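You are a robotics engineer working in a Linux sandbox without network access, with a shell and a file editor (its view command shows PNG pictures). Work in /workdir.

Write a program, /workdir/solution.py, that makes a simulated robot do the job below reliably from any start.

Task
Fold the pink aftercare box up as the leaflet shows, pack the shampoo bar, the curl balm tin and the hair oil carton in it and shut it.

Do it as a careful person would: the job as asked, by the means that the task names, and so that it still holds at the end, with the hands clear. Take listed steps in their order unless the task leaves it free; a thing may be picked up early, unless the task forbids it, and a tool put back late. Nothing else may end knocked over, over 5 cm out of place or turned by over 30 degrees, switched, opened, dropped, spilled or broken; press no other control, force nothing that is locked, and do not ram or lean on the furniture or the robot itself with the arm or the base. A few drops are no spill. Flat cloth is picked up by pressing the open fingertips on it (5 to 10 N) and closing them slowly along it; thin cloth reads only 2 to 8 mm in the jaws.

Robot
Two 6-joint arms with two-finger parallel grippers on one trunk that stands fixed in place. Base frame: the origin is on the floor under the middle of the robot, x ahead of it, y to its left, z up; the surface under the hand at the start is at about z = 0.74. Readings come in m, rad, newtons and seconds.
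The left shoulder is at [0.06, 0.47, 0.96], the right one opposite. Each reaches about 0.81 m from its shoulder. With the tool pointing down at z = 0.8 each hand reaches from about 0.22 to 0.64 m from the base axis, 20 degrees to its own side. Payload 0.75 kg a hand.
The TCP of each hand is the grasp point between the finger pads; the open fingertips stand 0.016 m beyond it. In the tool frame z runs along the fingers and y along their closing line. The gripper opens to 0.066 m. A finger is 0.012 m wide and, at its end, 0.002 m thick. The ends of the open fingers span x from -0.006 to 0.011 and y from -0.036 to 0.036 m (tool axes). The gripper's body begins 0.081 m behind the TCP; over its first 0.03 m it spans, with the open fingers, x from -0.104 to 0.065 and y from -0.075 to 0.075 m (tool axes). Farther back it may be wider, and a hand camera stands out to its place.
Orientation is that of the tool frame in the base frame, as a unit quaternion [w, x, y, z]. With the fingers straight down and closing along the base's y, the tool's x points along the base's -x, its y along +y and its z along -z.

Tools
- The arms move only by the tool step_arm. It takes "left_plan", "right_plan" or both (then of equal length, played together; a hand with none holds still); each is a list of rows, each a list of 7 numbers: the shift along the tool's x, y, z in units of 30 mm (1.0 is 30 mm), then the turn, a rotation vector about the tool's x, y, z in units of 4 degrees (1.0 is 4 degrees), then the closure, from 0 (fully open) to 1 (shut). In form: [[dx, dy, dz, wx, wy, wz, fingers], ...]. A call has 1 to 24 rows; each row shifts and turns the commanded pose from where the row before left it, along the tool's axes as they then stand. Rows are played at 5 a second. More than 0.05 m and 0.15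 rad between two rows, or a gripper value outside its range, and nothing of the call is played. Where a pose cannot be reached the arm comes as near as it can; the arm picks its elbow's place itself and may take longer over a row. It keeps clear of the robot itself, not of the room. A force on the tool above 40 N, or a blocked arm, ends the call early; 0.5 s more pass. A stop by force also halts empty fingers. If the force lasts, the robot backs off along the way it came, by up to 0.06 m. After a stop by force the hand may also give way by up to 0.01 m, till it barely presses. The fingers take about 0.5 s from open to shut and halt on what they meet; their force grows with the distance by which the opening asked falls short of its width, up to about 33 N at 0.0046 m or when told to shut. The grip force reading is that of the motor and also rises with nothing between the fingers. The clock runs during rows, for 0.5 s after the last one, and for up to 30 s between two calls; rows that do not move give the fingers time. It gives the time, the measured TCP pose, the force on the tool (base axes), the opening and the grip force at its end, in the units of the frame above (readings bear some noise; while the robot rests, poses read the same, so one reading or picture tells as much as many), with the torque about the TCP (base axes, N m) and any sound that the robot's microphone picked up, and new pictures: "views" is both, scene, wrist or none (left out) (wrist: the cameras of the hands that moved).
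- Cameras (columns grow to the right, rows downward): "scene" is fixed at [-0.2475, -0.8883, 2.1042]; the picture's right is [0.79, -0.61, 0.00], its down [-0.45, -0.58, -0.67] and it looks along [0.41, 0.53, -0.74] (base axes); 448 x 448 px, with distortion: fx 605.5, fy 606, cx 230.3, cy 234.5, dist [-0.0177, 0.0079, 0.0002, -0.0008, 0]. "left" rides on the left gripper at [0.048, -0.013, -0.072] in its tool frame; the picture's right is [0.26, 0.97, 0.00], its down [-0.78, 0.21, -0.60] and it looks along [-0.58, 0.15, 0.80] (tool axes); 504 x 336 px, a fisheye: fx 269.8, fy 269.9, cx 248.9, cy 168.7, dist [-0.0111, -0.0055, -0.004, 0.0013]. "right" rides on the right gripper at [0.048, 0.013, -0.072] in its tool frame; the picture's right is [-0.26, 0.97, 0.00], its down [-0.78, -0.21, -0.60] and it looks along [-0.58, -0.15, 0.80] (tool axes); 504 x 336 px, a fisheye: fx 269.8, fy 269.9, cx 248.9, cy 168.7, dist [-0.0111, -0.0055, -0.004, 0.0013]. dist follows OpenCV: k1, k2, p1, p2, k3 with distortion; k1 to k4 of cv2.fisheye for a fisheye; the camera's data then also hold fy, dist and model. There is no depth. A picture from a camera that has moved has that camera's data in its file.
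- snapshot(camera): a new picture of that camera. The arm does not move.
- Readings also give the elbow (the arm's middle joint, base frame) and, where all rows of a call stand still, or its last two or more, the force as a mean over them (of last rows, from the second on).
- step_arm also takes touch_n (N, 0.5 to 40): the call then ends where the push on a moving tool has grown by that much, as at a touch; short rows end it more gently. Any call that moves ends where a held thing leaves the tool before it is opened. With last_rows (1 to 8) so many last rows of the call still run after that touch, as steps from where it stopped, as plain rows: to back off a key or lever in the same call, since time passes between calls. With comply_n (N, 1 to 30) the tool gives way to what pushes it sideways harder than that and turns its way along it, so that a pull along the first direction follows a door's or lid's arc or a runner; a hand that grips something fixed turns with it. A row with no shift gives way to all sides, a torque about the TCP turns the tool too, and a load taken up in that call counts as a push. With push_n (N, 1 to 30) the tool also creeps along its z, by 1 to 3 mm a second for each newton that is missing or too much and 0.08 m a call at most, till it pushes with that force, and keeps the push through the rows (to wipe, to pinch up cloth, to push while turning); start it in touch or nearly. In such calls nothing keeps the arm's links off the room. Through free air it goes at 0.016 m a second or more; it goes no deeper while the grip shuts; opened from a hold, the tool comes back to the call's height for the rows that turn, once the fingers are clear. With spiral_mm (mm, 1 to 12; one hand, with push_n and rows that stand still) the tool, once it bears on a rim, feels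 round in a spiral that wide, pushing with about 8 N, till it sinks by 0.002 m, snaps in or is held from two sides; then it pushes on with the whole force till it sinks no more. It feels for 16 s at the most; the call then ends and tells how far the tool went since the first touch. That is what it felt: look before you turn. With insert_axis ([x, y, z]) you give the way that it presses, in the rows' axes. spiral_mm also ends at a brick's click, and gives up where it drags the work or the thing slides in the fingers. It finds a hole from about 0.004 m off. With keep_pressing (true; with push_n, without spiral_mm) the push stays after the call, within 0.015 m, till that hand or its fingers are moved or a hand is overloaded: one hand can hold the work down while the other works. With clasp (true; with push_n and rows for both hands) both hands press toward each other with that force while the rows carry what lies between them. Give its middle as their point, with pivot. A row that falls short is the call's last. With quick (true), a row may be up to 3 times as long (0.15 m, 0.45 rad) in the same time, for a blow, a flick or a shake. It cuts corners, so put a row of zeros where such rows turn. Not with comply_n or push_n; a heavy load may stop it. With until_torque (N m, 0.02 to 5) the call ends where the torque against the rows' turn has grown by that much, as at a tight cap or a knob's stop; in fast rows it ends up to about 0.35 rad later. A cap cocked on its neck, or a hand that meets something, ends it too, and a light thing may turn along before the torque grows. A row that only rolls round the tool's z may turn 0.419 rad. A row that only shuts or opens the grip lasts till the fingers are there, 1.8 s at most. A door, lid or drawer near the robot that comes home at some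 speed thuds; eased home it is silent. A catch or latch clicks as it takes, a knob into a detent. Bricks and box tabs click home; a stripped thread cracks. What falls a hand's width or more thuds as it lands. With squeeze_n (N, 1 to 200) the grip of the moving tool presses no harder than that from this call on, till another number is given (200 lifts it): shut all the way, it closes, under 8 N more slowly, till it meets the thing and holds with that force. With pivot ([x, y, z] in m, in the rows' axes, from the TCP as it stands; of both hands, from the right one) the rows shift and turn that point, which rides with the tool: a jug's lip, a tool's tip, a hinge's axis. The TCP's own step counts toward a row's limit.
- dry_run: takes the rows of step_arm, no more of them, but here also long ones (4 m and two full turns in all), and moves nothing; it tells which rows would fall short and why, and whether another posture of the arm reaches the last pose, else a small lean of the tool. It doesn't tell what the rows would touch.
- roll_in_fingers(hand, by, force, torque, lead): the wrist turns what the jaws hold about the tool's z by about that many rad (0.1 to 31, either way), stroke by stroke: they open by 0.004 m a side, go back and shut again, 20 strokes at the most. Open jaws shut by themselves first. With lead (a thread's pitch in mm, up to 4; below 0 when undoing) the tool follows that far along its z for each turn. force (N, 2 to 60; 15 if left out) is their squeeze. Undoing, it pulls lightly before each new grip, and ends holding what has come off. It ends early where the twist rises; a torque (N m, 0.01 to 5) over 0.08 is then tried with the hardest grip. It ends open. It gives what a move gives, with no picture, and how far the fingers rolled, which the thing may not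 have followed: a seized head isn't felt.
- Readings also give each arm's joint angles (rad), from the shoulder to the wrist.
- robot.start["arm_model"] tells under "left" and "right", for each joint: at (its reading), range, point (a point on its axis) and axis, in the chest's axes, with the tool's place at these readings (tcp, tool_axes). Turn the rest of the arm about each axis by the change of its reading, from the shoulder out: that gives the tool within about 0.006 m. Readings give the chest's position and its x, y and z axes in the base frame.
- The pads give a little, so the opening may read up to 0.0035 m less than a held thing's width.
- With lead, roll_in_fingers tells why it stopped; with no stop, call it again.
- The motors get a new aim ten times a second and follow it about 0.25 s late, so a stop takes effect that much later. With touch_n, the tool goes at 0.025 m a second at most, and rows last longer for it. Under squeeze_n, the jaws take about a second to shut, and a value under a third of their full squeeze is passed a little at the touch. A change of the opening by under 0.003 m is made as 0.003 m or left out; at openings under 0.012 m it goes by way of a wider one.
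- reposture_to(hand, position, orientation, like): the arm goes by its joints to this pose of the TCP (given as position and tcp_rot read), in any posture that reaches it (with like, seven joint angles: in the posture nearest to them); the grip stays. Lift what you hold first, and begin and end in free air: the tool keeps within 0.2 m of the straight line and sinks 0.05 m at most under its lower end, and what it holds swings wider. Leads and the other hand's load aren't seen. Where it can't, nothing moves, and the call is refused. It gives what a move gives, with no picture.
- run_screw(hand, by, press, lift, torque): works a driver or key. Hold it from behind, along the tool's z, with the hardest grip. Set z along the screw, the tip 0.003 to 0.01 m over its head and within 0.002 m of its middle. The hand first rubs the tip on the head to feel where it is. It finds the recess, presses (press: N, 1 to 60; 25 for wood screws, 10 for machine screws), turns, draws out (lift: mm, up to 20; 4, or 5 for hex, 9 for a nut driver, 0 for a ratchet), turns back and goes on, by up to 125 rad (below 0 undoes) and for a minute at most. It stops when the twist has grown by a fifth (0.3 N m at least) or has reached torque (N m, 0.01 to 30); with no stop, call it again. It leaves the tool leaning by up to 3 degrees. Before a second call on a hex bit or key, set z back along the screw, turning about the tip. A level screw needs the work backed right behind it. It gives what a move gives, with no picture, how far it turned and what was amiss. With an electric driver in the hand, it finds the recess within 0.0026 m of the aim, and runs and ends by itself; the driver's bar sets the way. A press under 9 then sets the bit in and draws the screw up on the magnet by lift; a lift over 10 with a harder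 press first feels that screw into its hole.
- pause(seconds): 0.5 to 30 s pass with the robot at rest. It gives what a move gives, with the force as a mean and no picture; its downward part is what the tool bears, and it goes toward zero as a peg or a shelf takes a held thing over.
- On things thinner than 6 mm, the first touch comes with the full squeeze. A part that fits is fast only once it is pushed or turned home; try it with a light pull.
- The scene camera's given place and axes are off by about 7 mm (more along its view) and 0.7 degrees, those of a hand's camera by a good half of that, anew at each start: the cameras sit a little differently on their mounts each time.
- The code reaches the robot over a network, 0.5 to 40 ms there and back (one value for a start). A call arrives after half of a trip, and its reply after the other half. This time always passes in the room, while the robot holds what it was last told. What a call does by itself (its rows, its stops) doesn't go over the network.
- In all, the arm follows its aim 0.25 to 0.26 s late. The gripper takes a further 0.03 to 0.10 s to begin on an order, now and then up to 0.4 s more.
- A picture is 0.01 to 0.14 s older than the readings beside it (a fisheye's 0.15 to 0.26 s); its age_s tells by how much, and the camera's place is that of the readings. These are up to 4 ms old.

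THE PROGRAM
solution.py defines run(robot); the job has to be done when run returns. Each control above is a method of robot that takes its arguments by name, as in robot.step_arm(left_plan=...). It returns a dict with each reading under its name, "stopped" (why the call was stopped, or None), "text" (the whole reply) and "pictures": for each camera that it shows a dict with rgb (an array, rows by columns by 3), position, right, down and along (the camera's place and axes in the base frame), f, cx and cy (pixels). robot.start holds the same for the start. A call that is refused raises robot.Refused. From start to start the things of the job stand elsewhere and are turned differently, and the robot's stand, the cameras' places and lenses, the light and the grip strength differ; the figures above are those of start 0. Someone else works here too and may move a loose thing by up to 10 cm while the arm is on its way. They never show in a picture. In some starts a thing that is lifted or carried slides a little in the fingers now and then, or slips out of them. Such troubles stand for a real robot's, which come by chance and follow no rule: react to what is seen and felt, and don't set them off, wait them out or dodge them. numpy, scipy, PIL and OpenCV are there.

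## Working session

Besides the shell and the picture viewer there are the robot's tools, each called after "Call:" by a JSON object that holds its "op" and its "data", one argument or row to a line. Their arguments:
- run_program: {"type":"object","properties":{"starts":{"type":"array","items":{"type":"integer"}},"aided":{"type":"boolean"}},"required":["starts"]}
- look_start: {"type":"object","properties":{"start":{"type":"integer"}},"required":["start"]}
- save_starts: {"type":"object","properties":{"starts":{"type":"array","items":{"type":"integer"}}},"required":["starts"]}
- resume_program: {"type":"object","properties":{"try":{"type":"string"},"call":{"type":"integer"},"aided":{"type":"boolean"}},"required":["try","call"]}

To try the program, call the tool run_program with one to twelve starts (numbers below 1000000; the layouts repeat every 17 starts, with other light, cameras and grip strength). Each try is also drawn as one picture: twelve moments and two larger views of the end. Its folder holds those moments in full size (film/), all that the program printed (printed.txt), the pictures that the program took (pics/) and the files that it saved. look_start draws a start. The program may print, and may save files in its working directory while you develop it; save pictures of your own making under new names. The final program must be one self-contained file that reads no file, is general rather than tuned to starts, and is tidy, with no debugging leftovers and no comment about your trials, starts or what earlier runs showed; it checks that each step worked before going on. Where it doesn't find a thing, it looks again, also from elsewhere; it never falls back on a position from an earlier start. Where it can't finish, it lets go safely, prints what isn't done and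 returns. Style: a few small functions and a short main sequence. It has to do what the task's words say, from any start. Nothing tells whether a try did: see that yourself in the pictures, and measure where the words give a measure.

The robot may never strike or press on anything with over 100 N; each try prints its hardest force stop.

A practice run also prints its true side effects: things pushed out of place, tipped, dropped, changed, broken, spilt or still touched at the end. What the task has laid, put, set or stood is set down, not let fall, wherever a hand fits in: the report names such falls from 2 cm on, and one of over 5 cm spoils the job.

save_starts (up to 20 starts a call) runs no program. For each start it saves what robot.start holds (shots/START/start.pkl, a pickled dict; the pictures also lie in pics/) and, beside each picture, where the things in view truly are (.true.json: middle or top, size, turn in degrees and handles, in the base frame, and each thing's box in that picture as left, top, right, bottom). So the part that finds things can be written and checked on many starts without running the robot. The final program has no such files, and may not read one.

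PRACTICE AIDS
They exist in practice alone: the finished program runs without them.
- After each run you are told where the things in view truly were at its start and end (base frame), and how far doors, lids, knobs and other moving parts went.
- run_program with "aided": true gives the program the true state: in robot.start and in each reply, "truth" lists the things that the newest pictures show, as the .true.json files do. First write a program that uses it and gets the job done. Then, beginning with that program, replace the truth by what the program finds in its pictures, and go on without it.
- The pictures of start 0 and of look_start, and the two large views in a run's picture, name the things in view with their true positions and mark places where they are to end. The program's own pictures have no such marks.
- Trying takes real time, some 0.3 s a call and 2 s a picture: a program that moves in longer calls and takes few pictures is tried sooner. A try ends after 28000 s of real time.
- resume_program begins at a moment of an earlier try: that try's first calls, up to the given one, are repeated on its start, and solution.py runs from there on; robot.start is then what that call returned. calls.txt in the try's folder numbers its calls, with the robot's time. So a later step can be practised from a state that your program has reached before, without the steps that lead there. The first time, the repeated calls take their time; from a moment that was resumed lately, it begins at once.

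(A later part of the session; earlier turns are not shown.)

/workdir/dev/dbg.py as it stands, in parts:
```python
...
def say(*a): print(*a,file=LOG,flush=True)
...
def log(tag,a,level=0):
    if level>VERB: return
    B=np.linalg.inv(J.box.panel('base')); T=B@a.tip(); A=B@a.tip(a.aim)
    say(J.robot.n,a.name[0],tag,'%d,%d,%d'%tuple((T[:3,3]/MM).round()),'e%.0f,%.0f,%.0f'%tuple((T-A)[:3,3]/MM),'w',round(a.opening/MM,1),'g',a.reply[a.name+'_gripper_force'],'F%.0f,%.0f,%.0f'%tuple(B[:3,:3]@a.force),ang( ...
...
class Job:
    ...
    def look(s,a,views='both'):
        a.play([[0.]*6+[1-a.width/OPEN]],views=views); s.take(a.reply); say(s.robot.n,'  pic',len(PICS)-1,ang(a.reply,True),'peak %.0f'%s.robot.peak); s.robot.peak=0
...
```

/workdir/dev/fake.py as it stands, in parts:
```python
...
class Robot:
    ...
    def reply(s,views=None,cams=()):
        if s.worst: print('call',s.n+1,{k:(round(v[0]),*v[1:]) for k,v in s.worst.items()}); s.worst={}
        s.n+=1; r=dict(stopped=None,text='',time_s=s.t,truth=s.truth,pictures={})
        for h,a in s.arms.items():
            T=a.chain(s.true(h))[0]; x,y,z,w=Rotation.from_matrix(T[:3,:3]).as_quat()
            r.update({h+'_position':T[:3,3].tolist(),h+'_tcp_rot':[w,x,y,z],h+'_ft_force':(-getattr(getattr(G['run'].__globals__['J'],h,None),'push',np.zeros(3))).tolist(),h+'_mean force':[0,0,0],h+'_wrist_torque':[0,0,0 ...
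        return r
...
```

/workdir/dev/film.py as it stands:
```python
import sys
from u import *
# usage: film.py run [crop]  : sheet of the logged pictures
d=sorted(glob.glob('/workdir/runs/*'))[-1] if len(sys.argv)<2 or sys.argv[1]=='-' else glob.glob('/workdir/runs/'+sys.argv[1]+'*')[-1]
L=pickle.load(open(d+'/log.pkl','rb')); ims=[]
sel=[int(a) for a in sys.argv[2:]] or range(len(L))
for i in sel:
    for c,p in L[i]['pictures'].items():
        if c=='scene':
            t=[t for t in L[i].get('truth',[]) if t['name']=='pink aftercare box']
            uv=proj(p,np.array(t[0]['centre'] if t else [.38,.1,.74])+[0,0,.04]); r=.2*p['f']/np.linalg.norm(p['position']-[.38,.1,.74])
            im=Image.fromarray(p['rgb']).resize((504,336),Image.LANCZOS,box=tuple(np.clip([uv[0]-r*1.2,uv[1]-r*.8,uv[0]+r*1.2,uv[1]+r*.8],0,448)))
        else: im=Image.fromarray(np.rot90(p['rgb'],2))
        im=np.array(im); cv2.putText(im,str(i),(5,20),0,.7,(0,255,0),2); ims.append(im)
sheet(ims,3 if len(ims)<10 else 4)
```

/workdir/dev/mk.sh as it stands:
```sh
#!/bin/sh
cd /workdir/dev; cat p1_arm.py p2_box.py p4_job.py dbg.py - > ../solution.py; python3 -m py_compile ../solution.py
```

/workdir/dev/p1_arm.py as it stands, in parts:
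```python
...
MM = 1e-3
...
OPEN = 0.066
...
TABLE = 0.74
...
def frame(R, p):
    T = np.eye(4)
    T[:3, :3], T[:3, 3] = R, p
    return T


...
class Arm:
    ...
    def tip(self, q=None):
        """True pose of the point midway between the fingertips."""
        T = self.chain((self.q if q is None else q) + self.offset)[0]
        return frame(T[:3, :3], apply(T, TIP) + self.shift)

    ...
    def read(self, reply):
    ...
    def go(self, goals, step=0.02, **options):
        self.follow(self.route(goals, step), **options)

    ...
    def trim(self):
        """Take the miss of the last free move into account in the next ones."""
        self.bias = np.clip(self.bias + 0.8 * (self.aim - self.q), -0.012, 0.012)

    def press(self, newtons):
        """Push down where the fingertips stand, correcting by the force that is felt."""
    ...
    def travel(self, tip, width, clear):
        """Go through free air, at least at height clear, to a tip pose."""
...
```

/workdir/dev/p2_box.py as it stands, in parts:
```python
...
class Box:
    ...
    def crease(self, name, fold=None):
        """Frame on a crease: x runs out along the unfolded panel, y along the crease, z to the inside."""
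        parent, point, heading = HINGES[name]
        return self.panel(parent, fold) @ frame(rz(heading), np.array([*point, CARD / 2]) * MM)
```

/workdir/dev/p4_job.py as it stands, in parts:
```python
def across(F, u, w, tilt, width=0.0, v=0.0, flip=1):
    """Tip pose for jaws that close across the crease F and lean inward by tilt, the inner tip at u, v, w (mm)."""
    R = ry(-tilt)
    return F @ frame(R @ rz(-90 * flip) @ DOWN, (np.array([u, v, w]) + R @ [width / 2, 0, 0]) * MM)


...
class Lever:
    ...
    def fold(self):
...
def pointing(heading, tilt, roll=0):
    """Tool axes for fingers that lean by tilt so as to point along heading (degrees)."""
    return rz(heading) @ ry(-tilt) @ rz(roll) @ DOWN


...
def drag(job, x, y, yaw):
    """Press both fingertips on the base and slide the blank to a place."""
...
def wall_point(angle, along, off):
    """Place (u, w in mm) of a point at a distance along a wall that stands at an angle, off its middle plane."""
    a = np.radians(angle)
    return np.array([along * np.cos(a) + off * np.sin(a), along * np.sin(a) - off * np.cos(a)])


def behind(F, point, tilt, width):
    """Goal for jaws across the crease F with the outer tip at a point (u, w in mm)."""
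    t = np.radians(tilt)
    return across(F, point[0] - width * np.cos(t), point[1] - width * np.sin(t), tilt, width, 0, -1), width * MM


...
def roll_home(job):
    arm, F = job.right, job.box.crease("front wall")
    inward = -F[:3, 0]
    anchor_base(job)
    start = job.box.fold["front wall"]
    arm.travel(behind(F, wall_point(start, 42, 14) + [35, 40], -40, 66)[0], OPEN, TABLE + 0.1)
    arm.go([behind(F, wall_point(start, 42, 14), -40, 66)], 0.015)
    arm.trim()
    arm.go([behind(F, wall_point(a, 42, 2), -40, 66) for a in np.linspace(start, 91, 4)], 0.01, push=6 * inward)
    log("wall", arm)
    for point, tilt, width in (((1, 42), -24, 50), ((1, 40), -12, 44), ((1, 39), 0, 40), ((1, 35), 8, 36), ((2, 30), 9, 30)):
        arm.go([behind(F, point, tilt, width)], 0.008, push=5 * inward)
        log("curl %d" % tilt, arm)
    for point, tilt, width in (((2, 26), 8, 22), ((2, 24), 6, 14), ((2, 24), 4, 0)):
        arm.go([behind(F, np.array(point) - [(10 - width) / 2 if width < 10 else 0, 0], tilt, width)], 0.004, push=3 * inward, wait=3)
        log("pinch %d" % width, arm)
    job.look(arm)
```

Call:
{"op": "resume_program", "data": {
  "try": "runs/025_start7",
  "call": 197,
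  "aided": true
}}

```text
start 7: the program ran to its end; ended at 564 s after 158 calls; force stops 0; side effects: none; picture: runs/027_start7/film.png
truly, at the start (base frame, m): pink aftercare box middle [0.379, 0.065, 0.741], turned 5.0 degrees; shampoo bar middle [0.49, -0.268, 0.754], turned 107.0 degrees; pink aftercare box inside top [0.379, 0.067, 0.743], turned 5.0 degrees; curl balm tin middle [0.414, -0.286, 0.754], turned 95.0 degrees; hair oil carton middle [0.343, -0.302, 0.754], turned 100.0 degrees; pink aftercare box left side middle [0.273, 0.056, 0.741], turned to -0.0 degrees (shut 90.0, open 0.0); pink aftercare box back wall middle [0.37, 0.166, 0.741], turned to -0.0 degrees (shut 90.0, open 0.0); pink aftercare box left back ear middle [0.265, 0.156, 0.741], turned to 0.0 degrees (shut 90.0, open 0.0); pink aftercare box front wall middle [0.388, -0.036, 0.741], turned to -0.0 degrees (shut 90.0, open 0.0); pink aftercare box right side middle [0.485, 0.075, 0.741], turned to -0.0 degrees (shut 90.0, open 0.0); pink aftercare box left front ear middle [0.283, -0.046, 0.741], turned to -0.0 degrees (shut 90.0, open 0.0); pink aftercare box wall top middle [0.391, -0.064, 0.741], turned to -0.0 degrees (shut 90.0, open 0.0); pink aftercare box right back ear middle [0.476, 0.175, 0.741], turned to 0.0 degrees (shut 90.0, open 0.0); goods tray middle [0.417, -0.285, 0.745], turned 103.0 degrees; pink aftercare box inner wall middle [0.393, -0.091, 0.741], turned to 0.0 degrees (shut 90.0, open 0.0); pink aftercare box right front ear middle [0.494, -0.028, 0.741], turned to -0.0 degrees (shut 90.0, open 0.0)
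truly, at the end (base frame, m): pink aftercare box middle [0.377, 0.227, 0.742], turned 4.0 degrees; shampoo bar middle [0.49, -0.268, 0.754], turned 107.0 degrees; pink aftercare box inside top [0.377, 0.228, 0.743], turned 4.0 degrees; curl balm tin middle [0.414, -0.286, 0.754], turned 95.0 degrees; hair oil carton middle [0.343, -0.302, 0.754], turned 100.0 degrees; pink aftercare box right back ear middle [0.434, 0.307, 0.772], turned to 82.3 degrees (shut 90.0, open 0.0); pink aftercare box left back ear middle [0.311, 0.3, 0.772], turned to 81.5 degrees (shut 90.0, open 0.0); pink aftercare box back wall middle [0.371, 0.328, 0.742], turned to 0.0 degrees (shut 90.0, open 0.0); pink aftercare box inner wall middle [0.384, 0.113, 0.794], turned to 72.8 degrees (shut 90.0, open 0.0); pink aftercare box right side middle [0.465, 0.232, 0.765], turned to 75.1 degrees (shut 90.0, open 0.0); pink aftercare box wall top middle [0.385, 0.106, 0.769], turned to 10.3 degrees (shut 90.0, open 0.0); pink aftercare box left side middle [0.289, 0.221, 0.765], turned to 75.3 degrees (shut 90.0, open 0.0); pink aftercare box front wall middle [0.383, 0.129, 0.754], turned to 31.5 degrees (shut 90.0, open 0.0); pink aftercare box right front ear middle [0.441, 0.154, 0.773], turned to 83.3 degrees (shut 90.0, open 0.0); pink aftercare box left front ear middle [0.322, 0.146, 0.773], turned to 81.7 degrees (shut 90.0, open 0.0); pink aftercare box lid middle [0.365, 0.424, 0.742], turned to -0.0 degrees (shut 90.0, open 0.0)
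truly, parts that move: pink aftercare box left side turns from 90 (shut) to 0 (open) degrees: -0 at the start, -0 to 88.2 on the way, 75.3 at the end; pink aftercare box back wall turns from 90 (shut) to 0 (open) degrees: -0 at the start, -0.8 to 0.1 on the way, 0 at the end; pink aftercare box left back ear turns from 90 (shut) to 0 (open) degrees: 0 at the start, -1.3 to 161 on the way, 81.5 at the end; pink aftercare box front wall turns from 90 (shut) to 0 (open) degrees: -0 at the start, -3 to 81.7 on the way, 31.5 at the end; pink aftercare box right side turns from 90 (shut) to 0 (open) degrees: -0 at the start, -0 to 76.3 on the way, 75.1 at the end; pink aftercare box left front ear turns from 90 (shut) to 0 (open) degrees: -0 at the start, -1.2 to 159.3 on the way, 81.7 at the end; pink aftercare box wall top turns from 90 (shut) to 0 (open) degrees: -0 at the start, -0.1 to 27.4 on the way, 10.3 at the end; pink aftercare box right back ear turns from 90 (shut) to 0 (open) degrees: 0 at the start, 0 to 83.1 on the way, 82.3 at the end
```

```bash
cd /workdir/dev; ./lg | cut -c1-220; python3 film.py
```

```text
206 r holds 61,-169,6 e1,-1,-0 w 0.0 g 25.2 F-3,-2,10 (387 191 1 y0 t0) rsi:76 lsi:76 rfe:83 rbe:83 lfe:-1 lbe:-1
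left back ear 0 0
211 l pinched -84,119,32 e-1,2,-2 w 2.1 g 17.2 F0,0,1 (388 191 1 y0 t0) lsi:88 lbe:0
213 l turned -67,31,33 e2,-0,-1 w 2.1 g 17.7 F4,-5,-3 (389 192 1 y0 t0) lsi:87 lbe:161 fw:-1
215 l left -41,75,80 e-0,2,-3 w 29.5 g 0.2 F-0,0,-4 (387 191 1 y1 t0) lsi:77 lbe:82
216   pic 0 (387 191 1 y1 t0) rsi:76 lsi:77 rfe:83 rbe:83 lfe:-1 lbe:82 peak 13
left front ear 180 45
222 l pinched -49,-103,32 e2,2,-3 w 2.1 g 17.5 F-1,3,2 (391 193 1 y-1 t1) lsi:88 lfe:46 fw:0
223 l turned -69,-31,32 e-0,1,-2 w 2.1 g 17.3 F3,-4,-3 (385 191 1 y1 t0) lfe:159
225 l left -41,-73,79 e-1,-0,-4 w 30.1 g 0.0 F0,0,-4 (385 191 1 y1 t0) lsi:77 lfe:82 fw:-1
226   pic 1 (385 191 1 y1 t0) rsi:76 lsi:77 rfe:83 rbe:83 lfe:82 lbe:82 fw:-1 peak 13
232   pic 2 (384 189 1 y1 t0) rsi:76 lsi:77 rfe:83 rbe:83 lfe:82 lbe:82 peak 12
EARS DONE 232
240 l caught 1,-153,1 e1,1,0 w 58.0 g 15.7 F0,0,24 (384 186 1 y1 t0) fw:-0
241 l rock 24 57.0 0,-149,14 e0,-2,0 w 56.6 g 10.5 F5,-5,25 (384 187 1 y1 t0) wt:15 iw:16
242 l rock 2 57.5 -1,-151,3 e-1,-2,0 w 55.3 g 12.1 F-0,-2,20 (384 189 1 y1 t0) wt:2 iw:3
243 l jaws -1 61 -1,-152,1 e-1,-1,-0 w 62.9 g 3.7 F2,-4,24 (383 191 1 y1 t0)
247 l caught -1,-150,1 e-1,1,0 w 55.9 g 7.2 F-1,1,19 (383 190 1 y1 t0)
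248 l rock 16 55.5 -2,-148,10 e-2,-2,0 w 54.9 g 8.6 F-0,-1,24 (383 190 0 y1 t0) wt:11 iw:12
249 l rock 32 53.7 -2,-147,17 e-2,-3,0 w 51.1 g 5.8 F0,-5,16 (383 190 0 y1 t0) wt:23 iw:16
250 l rock 44 49.8 -2,-143,21 e-2,-5,1 w 49.6 g 6.4 F3,-7,14 (383 190 0 y1 t0) wt:27 iw:24
251 l jaws 44 53 -2,-143,21 e-2,-4,0 w 51.8 g 0.0 F0,-4,12 (383 191 1 y1 t0) wt:8 iw:5
252 l upright -3,-155,2 e-3,-2,0 w 64.1 g 0.2 F-2,1,10 (382 193 1 y1 t0)
254 l caught -3,-149,1 e-3,4,-1 w 51.0 g 8.9 F1,-1,27 (382 193 1 y1 t0) fw:-2 wt:6
255 l rock 16 49.4 -3,-147,9 e-3,-3,0 w 50.5 g 7.2 F3,-4,26 (382 193 1 y1 t0) fw:-0 wt:13 iw:16
256 l rock 30 48.5 -4,-145,15 e-4,-3,1 w 50.0 g 6.2 F1,-3,28 (382 193 1 y1 t0) wt:22 iw:22
257 l rock 42 48.0 -3,-141,19 e-3,-3,1 w 49.0 g 7.3 F-1,0,28 (382 193 1 y1 t0) wt:26 iw:31
258 l jaws 42 39 -3,-141,19 e-3,-6,4 w 48.7 g 8.7 F1,-4,23 (382 193 1 y1 t0) wt:25 iw:33
259 l jaws 42 52 -4,-142,20 e-4,-2,0 w 51.1 g 0.0 F-4,1,15 (382 193 1 y1 t0) wt:9 iw:12
260 l upright -1,-155,3 e-1,-1,1 w 63.7 g 0.0 F-3,1,12 (382 193 1 y1 t0) wt:7
263 l caught 0,-148,2 e-0,5,-0 w 48.9 g 6.9 F-1,2,24 (382 193 2 y1 t0) fw:-2 wt:6
264 l rock 16 46.5 -1,-146,9 e-1,-4,0 w 48.4 g 6.5 F5,-8,19 (382 193 1 y1 t0) fw:-0 wt:13 iw:21
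265 l rock 30 45.6 -1,-143,15 e-1,-3,1 w 47.6 g 7.4 F2,-4,20 (382 193 0 y1 t0) wt:20 iw:29
266 l rock 42 44.9 -1,-140,19 e-1,-3,1 w 46.2 g 7.3 F2,-5,17 (382 193 0 y1 t0) wt:22 iw:40
267 l jaws 42 36 -1,-140,19 e-1,-6,4 w 45.6 g 8.8 F2,-5,20 (382 193 0 y1 t0) wt:20 iw:43
268 l jaws 42 49 -1,-141,19 e-1,-2,1 w 48.0 g 0.1 F-1,-1,13 (382 193 0 y1 t0) wt:21 iw:38
269 l upright 0,-155,2 e0,-2,0 w 65.1 g 0.1 F-3,2,13 (382 194 1 y1 t0) wt:7 iw:18
270 l jaws 0 66 0,-155,2 e0,-2,0 w 65.2 g 0.1 F-3,2,14 (382 194 1 y1 t0)
271 l upright 0,-154,3 e0,-1,-0 w 65.8 g 0.1 F4,-6,14 (382 194 1 y1 t0)
272 l off 1,-152,63 e1,2,-1 w 65.9 g 0.2 F0,0,-3 (381 196 1 y1 t0)
273   pic 3 (381 196 1 y1 t0) rsi:76 lsi:77 rfe:83 rbe:83 lfe:81 lbe:82 wt:7 iw:18 peak 28
282 l caught 1,-145,3 e1,4,-0 w 58.4 g 8.5 F-1,1,22 (381 195 1 y1 t0)
283 l rock 16 56.2 1,-142,10 e1,1,-0 w 55.4 g 8.1 F3,-3,18 (381 195 1 y1 t0) wt:16 iw:30
284 l rock 30 52.4 0,-140,15 e0,-1,-0 w 48.9 g 5.4 F3,-4,14 (381 196 1 y1 t0) wt:22 iw:41
285 l rock 42 45.8 -1,-137,18 e-1,-4,0 w 43.0 g 5.6 F2,-6,15 (381 200 1 y0 t0) wt:19 iw:54
286 l jaws 42 32 -2,-137,18 e-2,-8,4 w 38.6 g 8.9 F5,-10,17 (380 204 1 y0 t0) wt:15 iw:55
287 l jaws 42 42 -2,-137,18 e-2,-5,2 w 41.4 g 0.1 F3,-5,10 (380 205 0 y0 t0) iw:52
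288 l upright -2,-150,3 e-2,-1,1 w 65.5 g 0.1 F-2,3,11 (379 210 1 y0 t0) fw:-2 wt:4 iw:26
290 l caught -2,-141,2 e-2,8,-1 w 46.8 g 4.1 F-4,8,28 (379 209 2 y0 t0) fw:-3 wt:3
291 l rock 16 43.2 -2,-138,8 e-2,-1,-0 w 41.4 g 7.2 F3,-4,24 (379 209 2 y0 t0) iw:42
292 l rock 30 37.1 -3,-135,13 e-3,-3,1 w 40.0 g 7.1 F3,-3,24 (379 209 1 y0 t0) fw:-2 wt:5 iw:53
293 l rock 42 35.7 -3,-133,17 e-3,-3,2 w 38.6 g 7.8 F2,-4,20 (379 209 1 y0 t0) fw:-0 wt:8 iw:62
294 l jaws 42 28 -2,-133,17 e-2,-6,5 w 38.5 g 9.9 F1,-5,22 (379 209 1 y0 t0)
295 l jaws 42 42 -2,-133,18 e-2,-1,1 w 41.4 g 0.0 F0,-2,13 (379 209 1 y0 t0) wt:10 iw:55
296 l upright -2,-148,3 e-2,1,1 w 64.3 g 0.1 F-3,3,12 (378 211 2 y0 t0) fw:-2 wt:4 iw:31
297 l jaws 0 66 -2,-148,3 e-2,1,0 w 64.4 g 0.0 F-2,2,11 (378 211 2 y0 t0)
298 l upright -2,-148,3 e-2,1,-0 w 65.9 g 0.8 F0,-0,17 (378 212 2 y0 t0)
299 l off -2,-150,62 e-2,-1,-2 w 65.8 g 0.1 F1,-0,-4 (377 213 1 y0 t0) fw:-1 wt:7
300   pic 4 (377 213 1 y0 t0) rsi:76 lsi:77 rfe:83 rbe:82 lfe:81 lbe:82 fw:-1 wt:7 iw:31 peak 30
309 l caught 1,-136,3 e1,7,0 w 53.3 g 4.5 F-3,4,23 (377 212 1 y0 t0) fw:-0 wt:11 iw:35
310 l rock 16 48.1 1,-131,9 e1,3,0 w 44.1 g 1.3 F0,2,21 (377 212 1 y0 t0) wt:21 iw:53
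311 l rock 30 37.2 1,-124,11 e1,2,-0 w 33.0 g 0.1 F-1,5,23 (377 212 1 y0 t0) wt:26 iw:75
312 l rock 42 25.7 1,-119,10 e1,1,-1 w 20.6 g 0.0 F-1,0,16 (377 211 1 y0 t0) iw:99
313 l jaws 42 10 0,-118,7 e0,-4,1 w 10.6 g 0.8 F4,-5,13 (377 211 1 y0 t0) wt:19 iw:131
314 l jaws 42 14 0,-119,8 e-0,-3,1 w 14.4 g 0.1 F3,-4,10 (377 212 1 y0 t0) wt:15 iw:118
315 l upright 0,-143,4 e-0,0,1 w 63.8 g 0.0 F-3,2,13 (376 215 1 y0 t0) wt:11 iw:65
316 l off 0,-146,60 e0,-2,-3 w 64.1 g 0.0 F0,1,-4 (375 216 1 y0 t0)
317   pic 5 (375 216 1 y0 t0) rsi:76 lsi:77 rfe:83 rbe:82 lfe:81 lbe:82 wt:11 iw:65 peak 28
326 l jaws 20 54 -1,-121,12 e-1,0,-0 w 52.9 g 0.0 F1,-1,20 (375 216 1 y0 t0) iw:71
327 l jaws 42 34 -1,-109,14 e-1,0,-0 w 33.0 g 0.1 F1,-2,18 (375 216 1 y0 t0) wt:18 iw:105
328 l jaws 42 23 -1,-105,10 e-1,-0,-0 w 21.3 g 0.0 F1,-3,18 (375 216 1 y0 t0) wt:20 iw:125
329 l jaws 42 11 -2,-103,8 e-2,-3,1 w 12.0 g 2.4 F4,-6,15 (375 216 1 y0 t0) wt:22 iw:142
330 l jaws 42 6 -2,-103,7 e-2,-4,2 w 11.6 g 11.7 F3,-7,18 (375 216 1 y0 t0) wt:21 iw:143
331 l jaws 42 15 -2,-104,8 e-2,-2,0 w 14.6 g 0.1 F3,-2,13 (375 216 1 y0 t0) wt:18 iw:141
332 l upright -1,-128,4 e-1,1,-0 w 65.1 g 0.1 F-3,2,12 (374 219 1 y0 t0) wt:11 iw:78
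333 l off -1,-129,62 e-1,0,-2 w 65.2 g 0.0 F2,-1,-4 (373 220 1 y0 t0)
334   pic 6 (373 220 1 y0 t0) rsi:76 lsi:77 rfe:83 rbe:82 lfe:81 lbe:82 wt:11 iw:78 peak 25
ROLL DONE 334
340 l holds 1,48,3 e1,2,-1 w 0.0 g 23.4 F-0,0,19 (373 220 0 y0 t0)
346 r under 0,-107,24 e0,-1,0 w 65.9 g 0.7 F-8,-12,6 (373 220 0 y0 t0) wt:10
347 r raise 10 1,-106,28 e1,-4,-5 w 65.9 g 0.0 F-3,-8,-3 (373 220 0 y0 t0) fw:4
348 r raise 22 5,-103,35 e5,-6,-5 w 65.9 g 0.1 F-6,-12,-2 (375 222 0 y1 t0) fw:12
349 r raise 35 10,-99,40 e10,-10,-7 w 65.9 g 0.3 F-8,-21,4 (377 224 0 y2 t0) fw:17 wt:11
350 r raise 55 17,-88,57 e17,-11,0 w 65.9 g 0.8 F-9,-24,10 (380 227 0 y4 t0) fw:35
351 r raise 75 15,-65,77 e15,0,13 w 65.9 g 0.1 F-4,-12,7 (380 227 0 y4 t0) lfe:83 fw:68
352 r raise 92 14,-52,81 e14,1,15 w 65.7 g 0.0 F-3,-12,6 (380 227 0 y4 t0) rsi:75 lsi:75 rfe:89 lfe:89 fw:82 iw:74
353 r off 5,-182,112 e5,0,-2 w 65.9 g 0.0 F5,5,-2 (380 227 0 y4 t0) rfe:83 lfe:82 fw:31 iw:73
355   pic 7 (377 227 1 y4 t0) rsi:75 lsi:75 rfe:83 rbe:82 lfe:82 lbe:82 fw:32 wt:10 iw:73 peak 27
```

View /workdir/runs/027_start7/film.png

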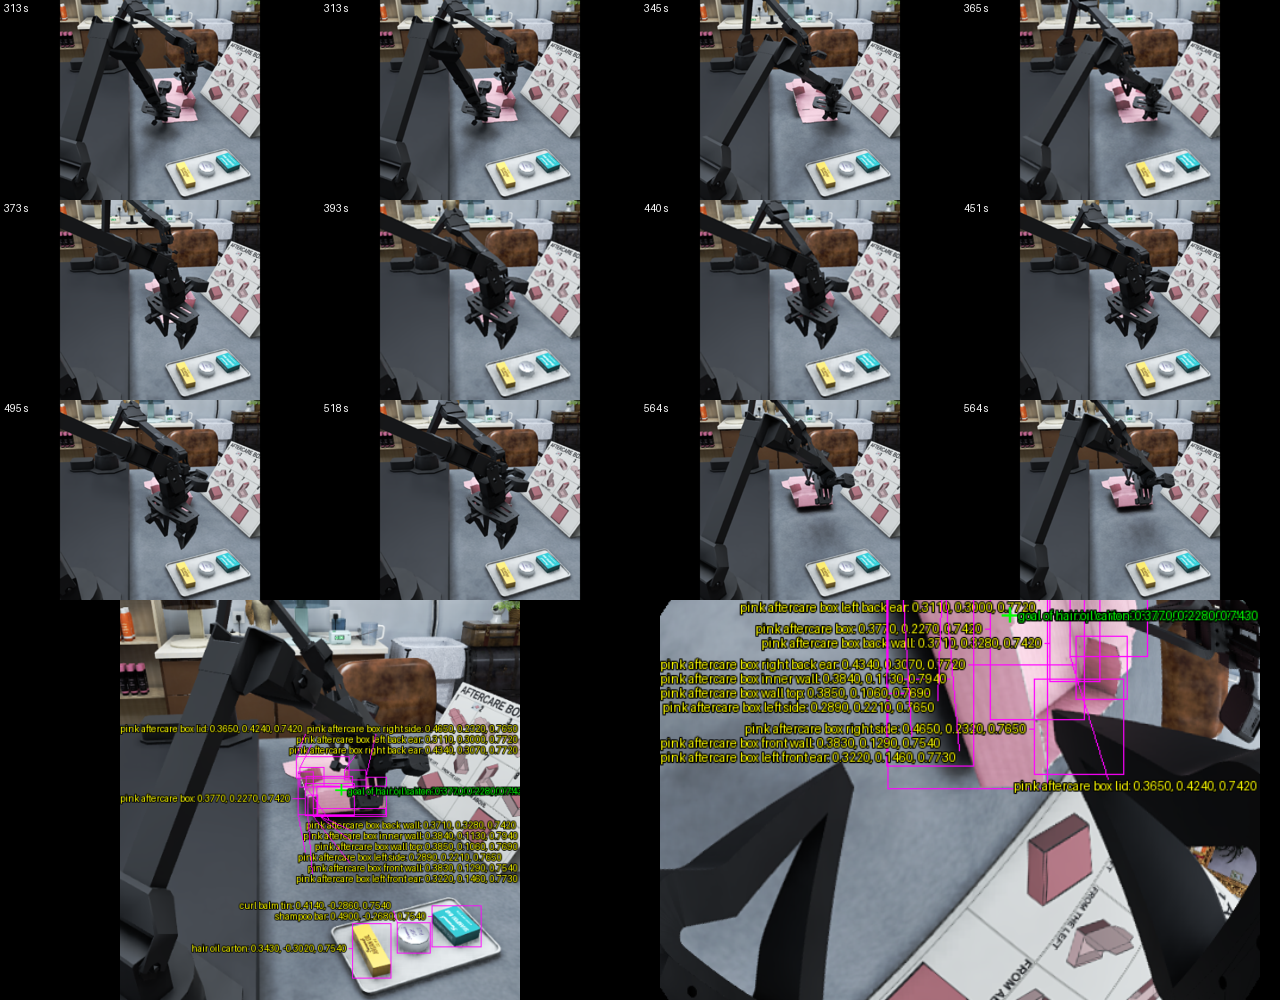

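```bash
cd /workdir/dev; python3 film.py - 2 3 6 7
```

```text
(no output)
```

View /tmp/a.png

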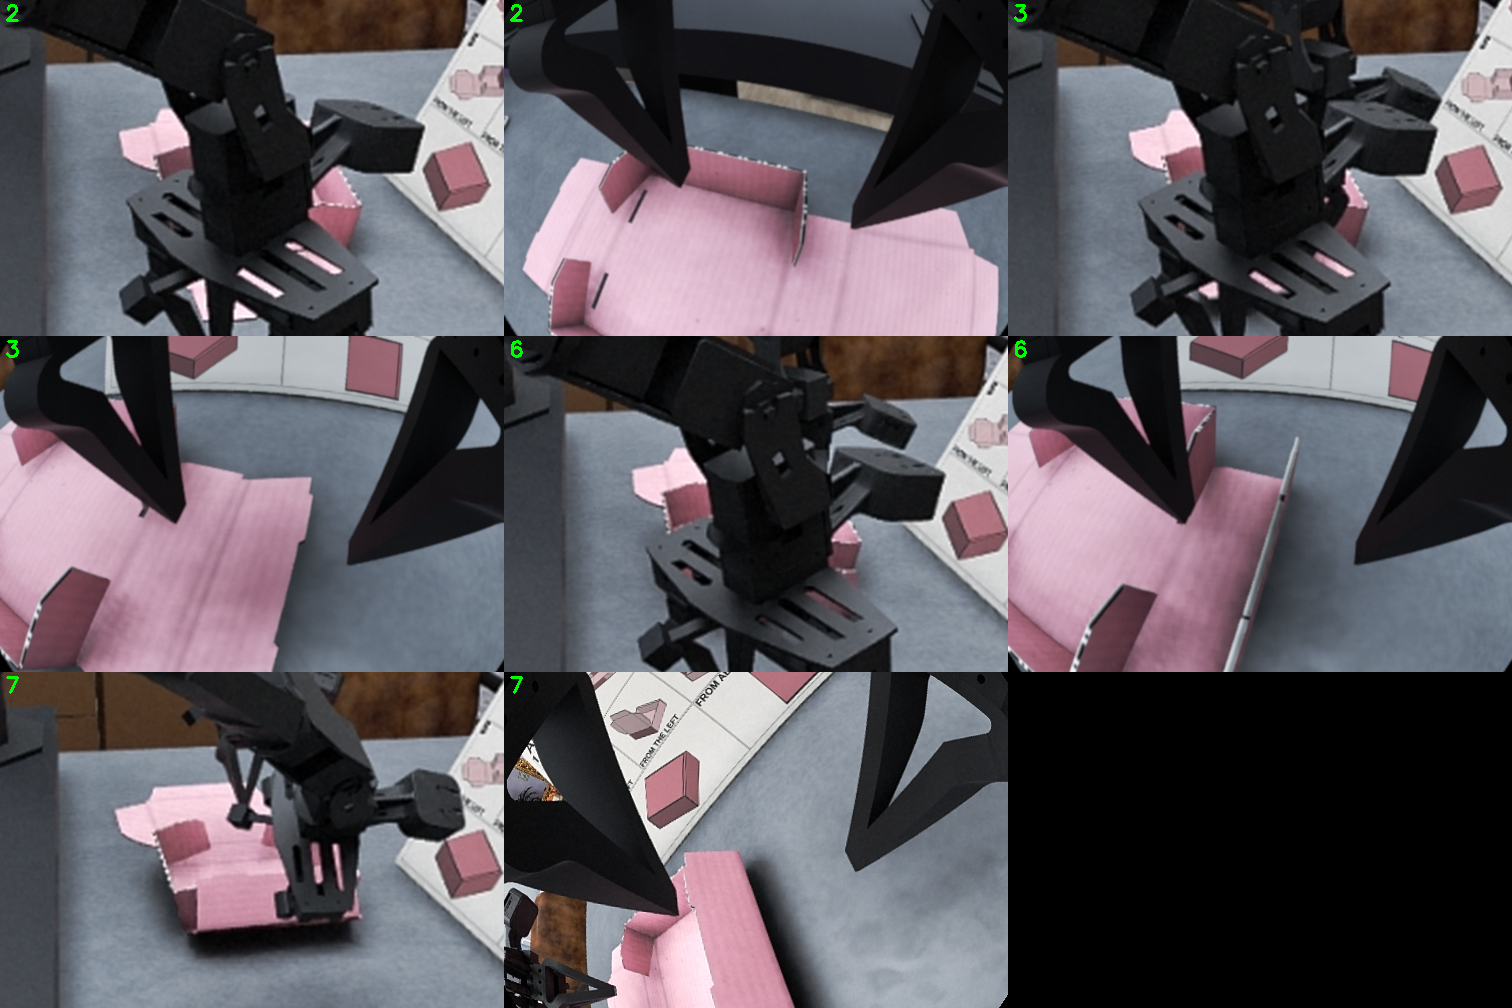

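```bash
cd /workdir/dev
python3 - <<'E'
s=open('p4_job.py').read()
s=s.replace("(((1, 42), -24, 50), ((1, 40), -12, 44), ((1, 39), 0, 40), ((1, 35), 8, 36), ((2, 30), 9, 30))","(((1, 44), -26, 45), ((1, 43), -12, 39), ((1, 41), 0, 35), ((1, 37), 7, 30), ((2, 32), 8, 25))")
s=s.replace("(((2, 26), 8, 22), ((2, 24), 6, 14), ((2, 24), 4, 0))","(((2, 29), 7, 19), ((2, 27), 5, 13), ((2, 26), 3, 0))")
s=s.replace("push=6 * inward)\n    log(\"wall\"","push=4 * inward)\n    log(\"wall\"").replace("push=5 * inward","push=3 * inward").replace("push=3 * inward, wait=3","push=2 * inward, wait=3")
open('p4_job.py','w').write(s)
E
(cat flap.txt; cat <<E
N0=355
def run(robot):
    job=Job(robot); a=job.left; b=job.right
    b.travel(frame(pointing(30,10),[.27,-.36,.9]),OPEN,.9)
    drag(job,.34,.08,0); job.look(a)
    say('DRAGGED',job.robot.n)
    roll_home(job)
E
) | ./mk.sh;  python3 fake.py 7 '((.34,.08,0),{"right side":77,"left side":77,"right front ear":83,"left front ear":83,"right back ear":83,"left back ear":83,"wall top":10,"inner wall":73,"front wall":32})' | tail -12
```

```text
call 381 {'hands': (30, 'rail', 'rail')}
call 382 {'hands': (18, 'rail', 'rail')}
call 383 {'hands': (19, 'rail', 'rail')}
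call 384 {'hands': (24, 'rail', 'rail')}
call 385 {'hands': (27, 'rail', 'rail')}
call 386 {'hands': (33, 'rail', 'rail')}
ok 387 calls 48 s
```

Call:
{"op": "resume_program", "data": {
  "try": "runs/027_start7",
  "call": 355,
  "aided": true
}}

```text
start 7: the program ran to its end; ended at 610 s after 35 calls; force stops 0; side effects: care is still touched; care inner is still touched; picture: runs/028_start7/film.png
truly, at the start (base frame, m): pink aftercare box middle [0.379, 0.065, 0.741], turned 5.0 degrees; shampoo bar middle [0.49, -0.268, 0.754], turned 107.0 degrees; pink aftercare box inside top [0.379, 0.067, 0.743], turned 5.0 degrees; curl balm tin middle [0.414, -0.286, 0.754], turned 95.0 degrees; hair oil carton middle [0.343, -0.302, 0.754], turned 100.0 degrees; pink aftercare box left side middle [0.273, 0.056, 0.741], turned to -0.0 degrees (shut 90.0, open 0.0); pink aftercare box back wall middle [0.37, 0.166, 0.741], turned to -0.0 degrees (shut 90.0, open 0.0); pink aftercare box left back ear middle [0.265, 0.156, 0.741], turned to 0.0 degrees (shut 90.0, open 0.0); pink aftercare box front wall middle [0.388, -0.036, 0.741], turned to -0.0 degrees (shut 90.0, open 0.0); pink aftercare box right side middle [0.485, 0.075, 0.741], turned to -0.0 degrees (shut 90.0, open 0.0); pink aftercare box left front ear middle [0.283, -0.046, 0.741], turned to -0.0 degrees (shut 90.0, open 0.0); pink aftercare box wall top middle [0.391, -0.064, 0.741], turned to -0.0 degrees (shut 90.0, open 0.0); pink aftercare box right back ear middle [0.476, 0.175, 0.741], turned to 0.0 degrees (shut 90.0, open 0.0); goods tray middle [0.417, -0.285, 0.745], turned 103.0 degrees; pink aftercare box inner wall middle [0.393, -0.091, 0.741], turned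 to 0.0 degrees (shut 90.0, open 0.0); pink aftercare box right front ear middle [0.494, -0.028, 0.741], turned to -0.0 degrees (shut 90.0, open 0.0)
truly, at the end (base frame, m): pink aftercare box middle [0.347, 0.093, 0.741], turned 0.0 degrees; shampoo bar middle [0.49, -0.268, 0.754], turned 107.0 degrees; pink aftercare box inside top [0.346, 0.095, 0.743], turned 0.0 degrees; curl balm tin middle [0.414, -0.286, 0.754], turned 95.0 degrees; hair oil carton middle [0.343, -0.302, 0.754], turned 100.0 degrees; pink aftercare box inner wall middle [0.347, 0.034, 0.784], turned to 111.9 degrees (shut 90.0, open 0.0); pink aftercare box wall top middle [0.347, 0.013, 0.794], turned to 15.1 degrees (shut 90.0, open 0.0); pink aftercare box front wall middle [0.347, 0.015, 0.766], turned to 84.9 degrees (shut 90.0, open 0.0); pink aftercare box back wall middle [0.346, 0.195, 0.741], turned to 0.0 degrees (shut 90.0, open 0.0); pink aftercare box right back ear middle [0.402, 0.171, 0.767], turned to 82.2 degrees (shut 90.0, open 0.0); pink aftercare box right front ear middle [0.401, 0.02, 0.768], turned to 89.0 degrees (shut 90.0, open 0.0); pink aftercare box left back ear middle [0.29, 0.17, 0.767], turned to 81.5 degrees (shut 90.0, open 0.0); pink aftercare box left front ear middle [0.293, 0.019, 0.768], turned to 89.0 degrees (shut 90.0, open 0.0); pink aftercare box right side middle [0.429, 0.094, 0.766], turned to 86.7 degrees (shut 90.0, open 0.0); pink aftercare box left side middle [0.264, 0.093, 0.766], turned to 86.7 degrees (shut 90.0, open 0.0); pink aftercare box lid middle [0.345, 0.291, 0.742], turned to -0.0 degrees (shut 90.0, open 0.0)
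truly, parts that move: pink aftercare box left side turns from 90 (shut) to 0 (open) degrees: -0 at the start, -0 to 88.2 on the way, 86.7 at the end; pink aftercare box back wall turns from 90 (shut) to 0 (open) degrees: -0 at the start, -0.8 to 0.1 on the way, 0 at the end; pink aftercare box left back ear turns from 90 (shut) to 0 (open) degrees: 0 at the start, -1.3 to 161 on the way, 81.5 at the end; pink aftercare box front wall turns from 90 (shut) to 0 (open) degrees: -0 at the start, -3 to 94.4 on the way, 84.9 at the end; pink aftercare box right side turns from 90 (shut) to 0 (open) degrees: -0 at the start, -0 to 86.7 on the way, 86.7 at the end; pink aftercare box left front ear turns from 90 (shut) to 0 (open) degrees: -0 at the start, -1.2 to 159.3 on the way, 89 at the end; pink aftercare box wall top turns from 90 (shut) to 0 (open) degrees: -0 at the start, -0.1 to 27.4 on the way, 15.1 at the end; pink aftercare box right back ear turns from 90 (shut) to 0 (open) degrees: 0 at the start, 0 to 83.1 on the way, 82.2 at the end
```

```bash
cd /workdir/dev; ./lg | cut -c1-220; python3 film.py
```

```text
367 l slid -36,-111,3 e10,13,0 w 50.3 g 0.0 F-2,10,14 (355 105 0 y1 t0) rsi:75 lsi:75 rfe:83 rbe:82 lfe:81 lbe:82 fw:32 wt:10 iw:73
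368 l slid -44,-125,4 e12,12,1 w 50.0 g 0.0 F0,7,13 (349 91 0 y0 t0)
371   pic 0 (347 92 1 y0 t0) rsi:75 lsi:75 rfe:83 rbe:82 lfe:81 lbe:82 fw:32 wt:10 iw:73 peak 17
DRAGGED 371
377 l holds 1,46,3 e1,-0,-1 w 0.0 g 25.5 F2,-2,16 (347 92 0 y0 t0)
381 r wall -5,-50,63 e-5,2,-2 w 65.9 g 0.2 F-5,-9,1 (346 93 0 y0 t0) rfe:103 lfe:103 fw:93 wt:9 iw:67
382 r curl -26 -2,-54,57 e-2,3,2 w 45.4 g 0.7 F-5,-8,1 (347 93 0 y0 t0)
383 r curl -12 -1,-51,59 e-1,7,10 w 40.5 g 5.2 F-5,-12,9 (347 93 0 y0 t0) rfe:107 lfe:107 fw:94 wt:11
384 r curl 0 0,-49,61 e-0,11,18 w 35.6 g 0.2 F-5,-10,14 (347 93 0 y0 t0) rsi:77 lsi:77 rfe:108 lfe:108 wt:12 iw:69
385 r curl 7 1,-47,60 e1,16,23 w 31.6 g 0.9 F-2,-6,16 (347 93 0 y0 t0) rsi:78 lsi:78 wt:11 iw:76
386 r curl 8 1,-46,58 e1,20,26 w 25.3 g 2.4 F0,1,16 (347 93 0 y0 t0) rsi:79 lsi:79 rfe:105 lfe:105 fw:91 iw:82
387 r pinch 19 0,-51,58 e0,19,28 w 20.0 g 1.4 F6,11,12 (347 93 0 y0 t0) rfe:97 lfe:97 fw:85 iw:88
388 r pinch 13 0,-55,57 e0,17,29 w 13.2 g 0.1 F7,9,13 (347 93 0 y0 t0) rsi:82 lsi:82 rfe:87 lfe:87 fw:78 wt:12 iw:94
389 r pinch 0 0,-58,48 e-0,16,20 w 0.0 g 23.3 F6,11,7 (347 93 0 y0 t0) rsi:87 lsi:87 rfe:89 lfe:89 fw:85 wt:15 iw:112
390   pic 1 (347 93 0 y0 t0) rsi:87 lsi:87 rfe:89 rbe:82 lfe:89 lbe:82 fw:85 wt:15 iw:112 peak 19
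```

View /tmp/a.png

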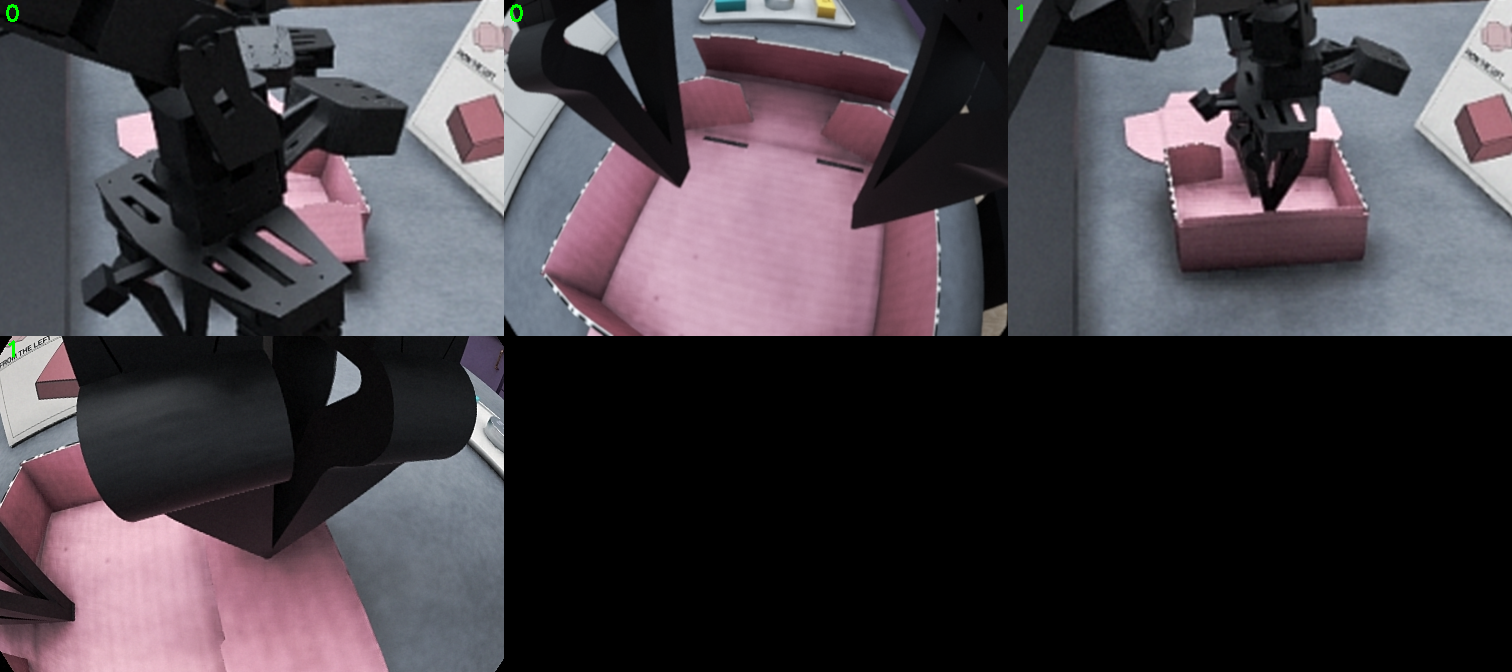

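```bash
cd /workdir/dev
(cat flap.txt; cat <<'E'
N0=377
def run(robot):
    job=Job(robot); a=job.left; arm=job.right
    a.press(15)
    F=job.box.crease("front wall"); inward=-F[:3,0]; Z=np.array([0,0,1.])
    start = job.box.fold["front wall"]
    arm.travel(behind(F, wall_point(start, 42, 14) + [35, 40], -40, 66)[0], OPEN, TABLE + 0.1)
    arm.go([behind(F, wall_point(start, 42, 14), -40, 66)], 0.015)
    arm.trim()
    arm.go([behind(F, wall_point(a, 40, 2), -40, 66) for a in np.linspace(start, 90, 4)], 0.01, push=2 * inward)
    log("wall", arm)
    def Q(u,w,t,wd): return across(F,u,w,t,wd,0,-1),wd*MM
    for u,w,t,wd,f in ((-35,60,-30,44,0),(-35,48,-26,43,4),(-33,38,-24,41,8),(-30,32,-22,39,10)):
        arm.go([Q(u,w,t,wd)],0.008,push=-f*Z); log('down %d'%w,arm)
        if arm.tip()[2,3]<TABLE+.036: break
    job.look(arm)
    for u,w,t,wd,f in ((-27,30,-10,34,4),(-22,27,0,26,2),(-16,25,3,19,0),(-11,24,3,13,0)):
        arm.go([Q(u,w,t,wd)],0.006,push=-f*Z); log('curl %d'%u,arm)
    arm.go([Q(-4,24,3,0)],0.004,squeeze_n=12,wait=6); log('pinch',arm)
    job.look(arm)
    arm.go([Q(-4,24,3,0)],0.004,squeeze_n=200,wait=6); log('pinch hard',arm)
    for f in (6,12,18):
        arm.go([Q(-4,24,3,0)],0.004,push=-f*Z,wait=3); log('press %d'%f,arm)
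    say(arm.reply['text'])
    arm.go([Q(-14,24,3,20)],0.002,wait=3); log('open',arm)
    job.look(arm)
E
) | ./mk.sh;  python3 fake.py 7 '((.347,.092,0),{"right side":77,"left side":77,"right front ear":83,"left front ear":83,"right back ear":83,"left back ear":83,"wall top":10,"inner wall":73,"front wall":32})' | tail -1
```

```text
ok 400 calls 34 s
```

Call:
{"op": "resume_program", "data": {
  "try": "runs/028_start7",
  "call": 377,
  "aided": true
}}

```text
start 7: the program ran to its end; ended at 623 s after 24 calls; force stops 0; side effects: care is still touched; care inner is still touched; picture: runs/029_start7/film.png
truly, at the start (base frame, m): pink aftercare box middle [0.379, 0.065, 0.741], turned 5.0 degrees; shampoo bar middle [0.49, -0.268, 0.754], turned 107.0 degrees; pink aftercare box inside top [0.379, 0.067, 0.743], turned 5.0 degrees; curl balm tin middle [0.414, -0.286, 0.754], turned 95.0 degrees; hair oil carton middle [0.343, -0.302, 0.754], turned 100.0 degrees; pink aftercare box left side middle [0.273, 0.056, 0.741], turned to -0.0 degrees (shut 90.0, open 0.0); pink aftercare box back wall middle [0.37, 0.166, 0.741], turned to -0.0 degrees (shut 90.0, open 0.0); pink aftercare box left back ear middle [0.265, 0.156, 0.741], turned to 0.0 degrees (shut 90.0, open 0.0); pink aftercare box front wall middle [0.388, -0.036, 0.741], turned to -0.0 degrees (shut 90.0, open 0.0); pink aftercare box right side middle [0.485, 0.075, 0.741], turned to -0.0 degrees (shut 90.0, open 0.0); pink aftercare box left front ear middle [0.283, -0.046, 0.741], turned to -0.0 degrees (shut 90.0, open 0.0); pink aftercare box wall top middle [0.391, -0.064, 0.741], turned to -0.0 degrees (shut 90.0, open 0.0); pink aftercare box right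 back ear middle [0.476, 0.175, 0.741], turned to 0.0 degrees (shut 90.0, open 0.0); goods tray middle [0.417, -0.285, 0.745], turned 103.0 degrees; pink aftercare box inner wall middle [0.393, -0.091, 0.741], turned to 0.0 degrees (shut 90.0, open 0.0); pink aftercare box right front ear middle [0.494, -0.028, 0.741], turned to -0.0 degrees (shut 90.0, open 0.0)
truly, at the end (base frame, m): pink aftercare box middle [0.346, 0.093, 0.741], turned 0.0 degrees; shampoo bar middle [0.49, -0.268, 0.754], turned 107.0 degrees; pink aftercare box inside top [0.346, 0.094, 0.743], turned 0.0 degrees; curl balm tin middle [0.414, -0.286, 0.754], turned 95.0 degrees; hair oil carton middle [0.343, -0.302, 0.754], turned 100.0 degrees; pink aftercare box inner wall middle [0.346, 0.025, 0.771], turned to 120.2 degrees (shut 90.0, open 0.0); pink aftercare box front wall middle [0.346, 0.016, 0.766], turned to 90.3 degrees (shut 90.0, open 0.0); pink aftercare box wall top middle [0.346, 0.019, 0.793], turned to 52.3 degrees (shut 90.0, open 0.0); pink aftercare box back wall middle [0.346, 0.194, 0.742], turned to 0.0 degrees (shut 90.0, open 0.0); pink aftercare box left front ear middle [0.293, 0.019, 0.767], turned to 89.8 degrees (shut 90.0, open 0.0); pink aftercare box right front ear middle [0.4, 0.02, 0.767], turned to 89.8 degrees (shut 90.0, open 0.0); pink aftercare box right back ear middle [0.401, 0.17, 0.767], turned to 82.2 degrees (shut 90.0, open 0.0); pink aftercare box left back ear middle [0.291, 0.17, 0.767], turned to 81.5 degrees (shut 90.0, open 0.0); pink aftercare box right side middle [0.429, 0.093, 0.766], turned to 87.7 degrees (shut 90.0, open 0.0); pink aftercare box left side middle [0.264, 0.092, 0.766], turned to 87.7 degrees (shut 90.0, open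 0.0); pink aftercare box lid middle [0.346, 0.29, 0.742], turned to -0.0 degrees (shut 90.0, open 0.0)
truly, parts that move: pink aftercare box left side turns from 90 (shut) to 0 (open) degrees: -0 at the start, -0 to 87.8 on the way, 87.7 at the end; pink aftercare box back wall turns from 90 (shut) to 0 (open) degrees: -0 at the start, -0 to -0 on the way, 0 at the end; pink aftercare box left back ear turns from 90 (shut) to 0 (open) degrees: 0 at the start, 0 to 81.5 on the way, 81.5 at the end; pink aftercare box front wall turns from 90 (shut) to 0 (open) degrees: -0 at the start, -0 to 92.3 on the way, 90.3 at the end; pink aftercare box right side turns from 90 (shut) to 0 (open) degrees: -0 at the start, -0 to 87.8 on the way, 87.7 at the end; pink aftercare box left front ear turns from 90 (shut) to 0 (open) degrees: -0 at the start, -0 to 99.7 on the way, 89.8 at the end; pink aftercare box wall top turns from 90 (shut) to 0 (open) degrees: -0 at the start, -0 to 59.3 on the way, 52.3 at the end; pink aftercare box right back ear turns from 90 (shut) to 0 (open) degrees: 0 at the start, 0 to 82.3 on the way, 82.2 at the end
```

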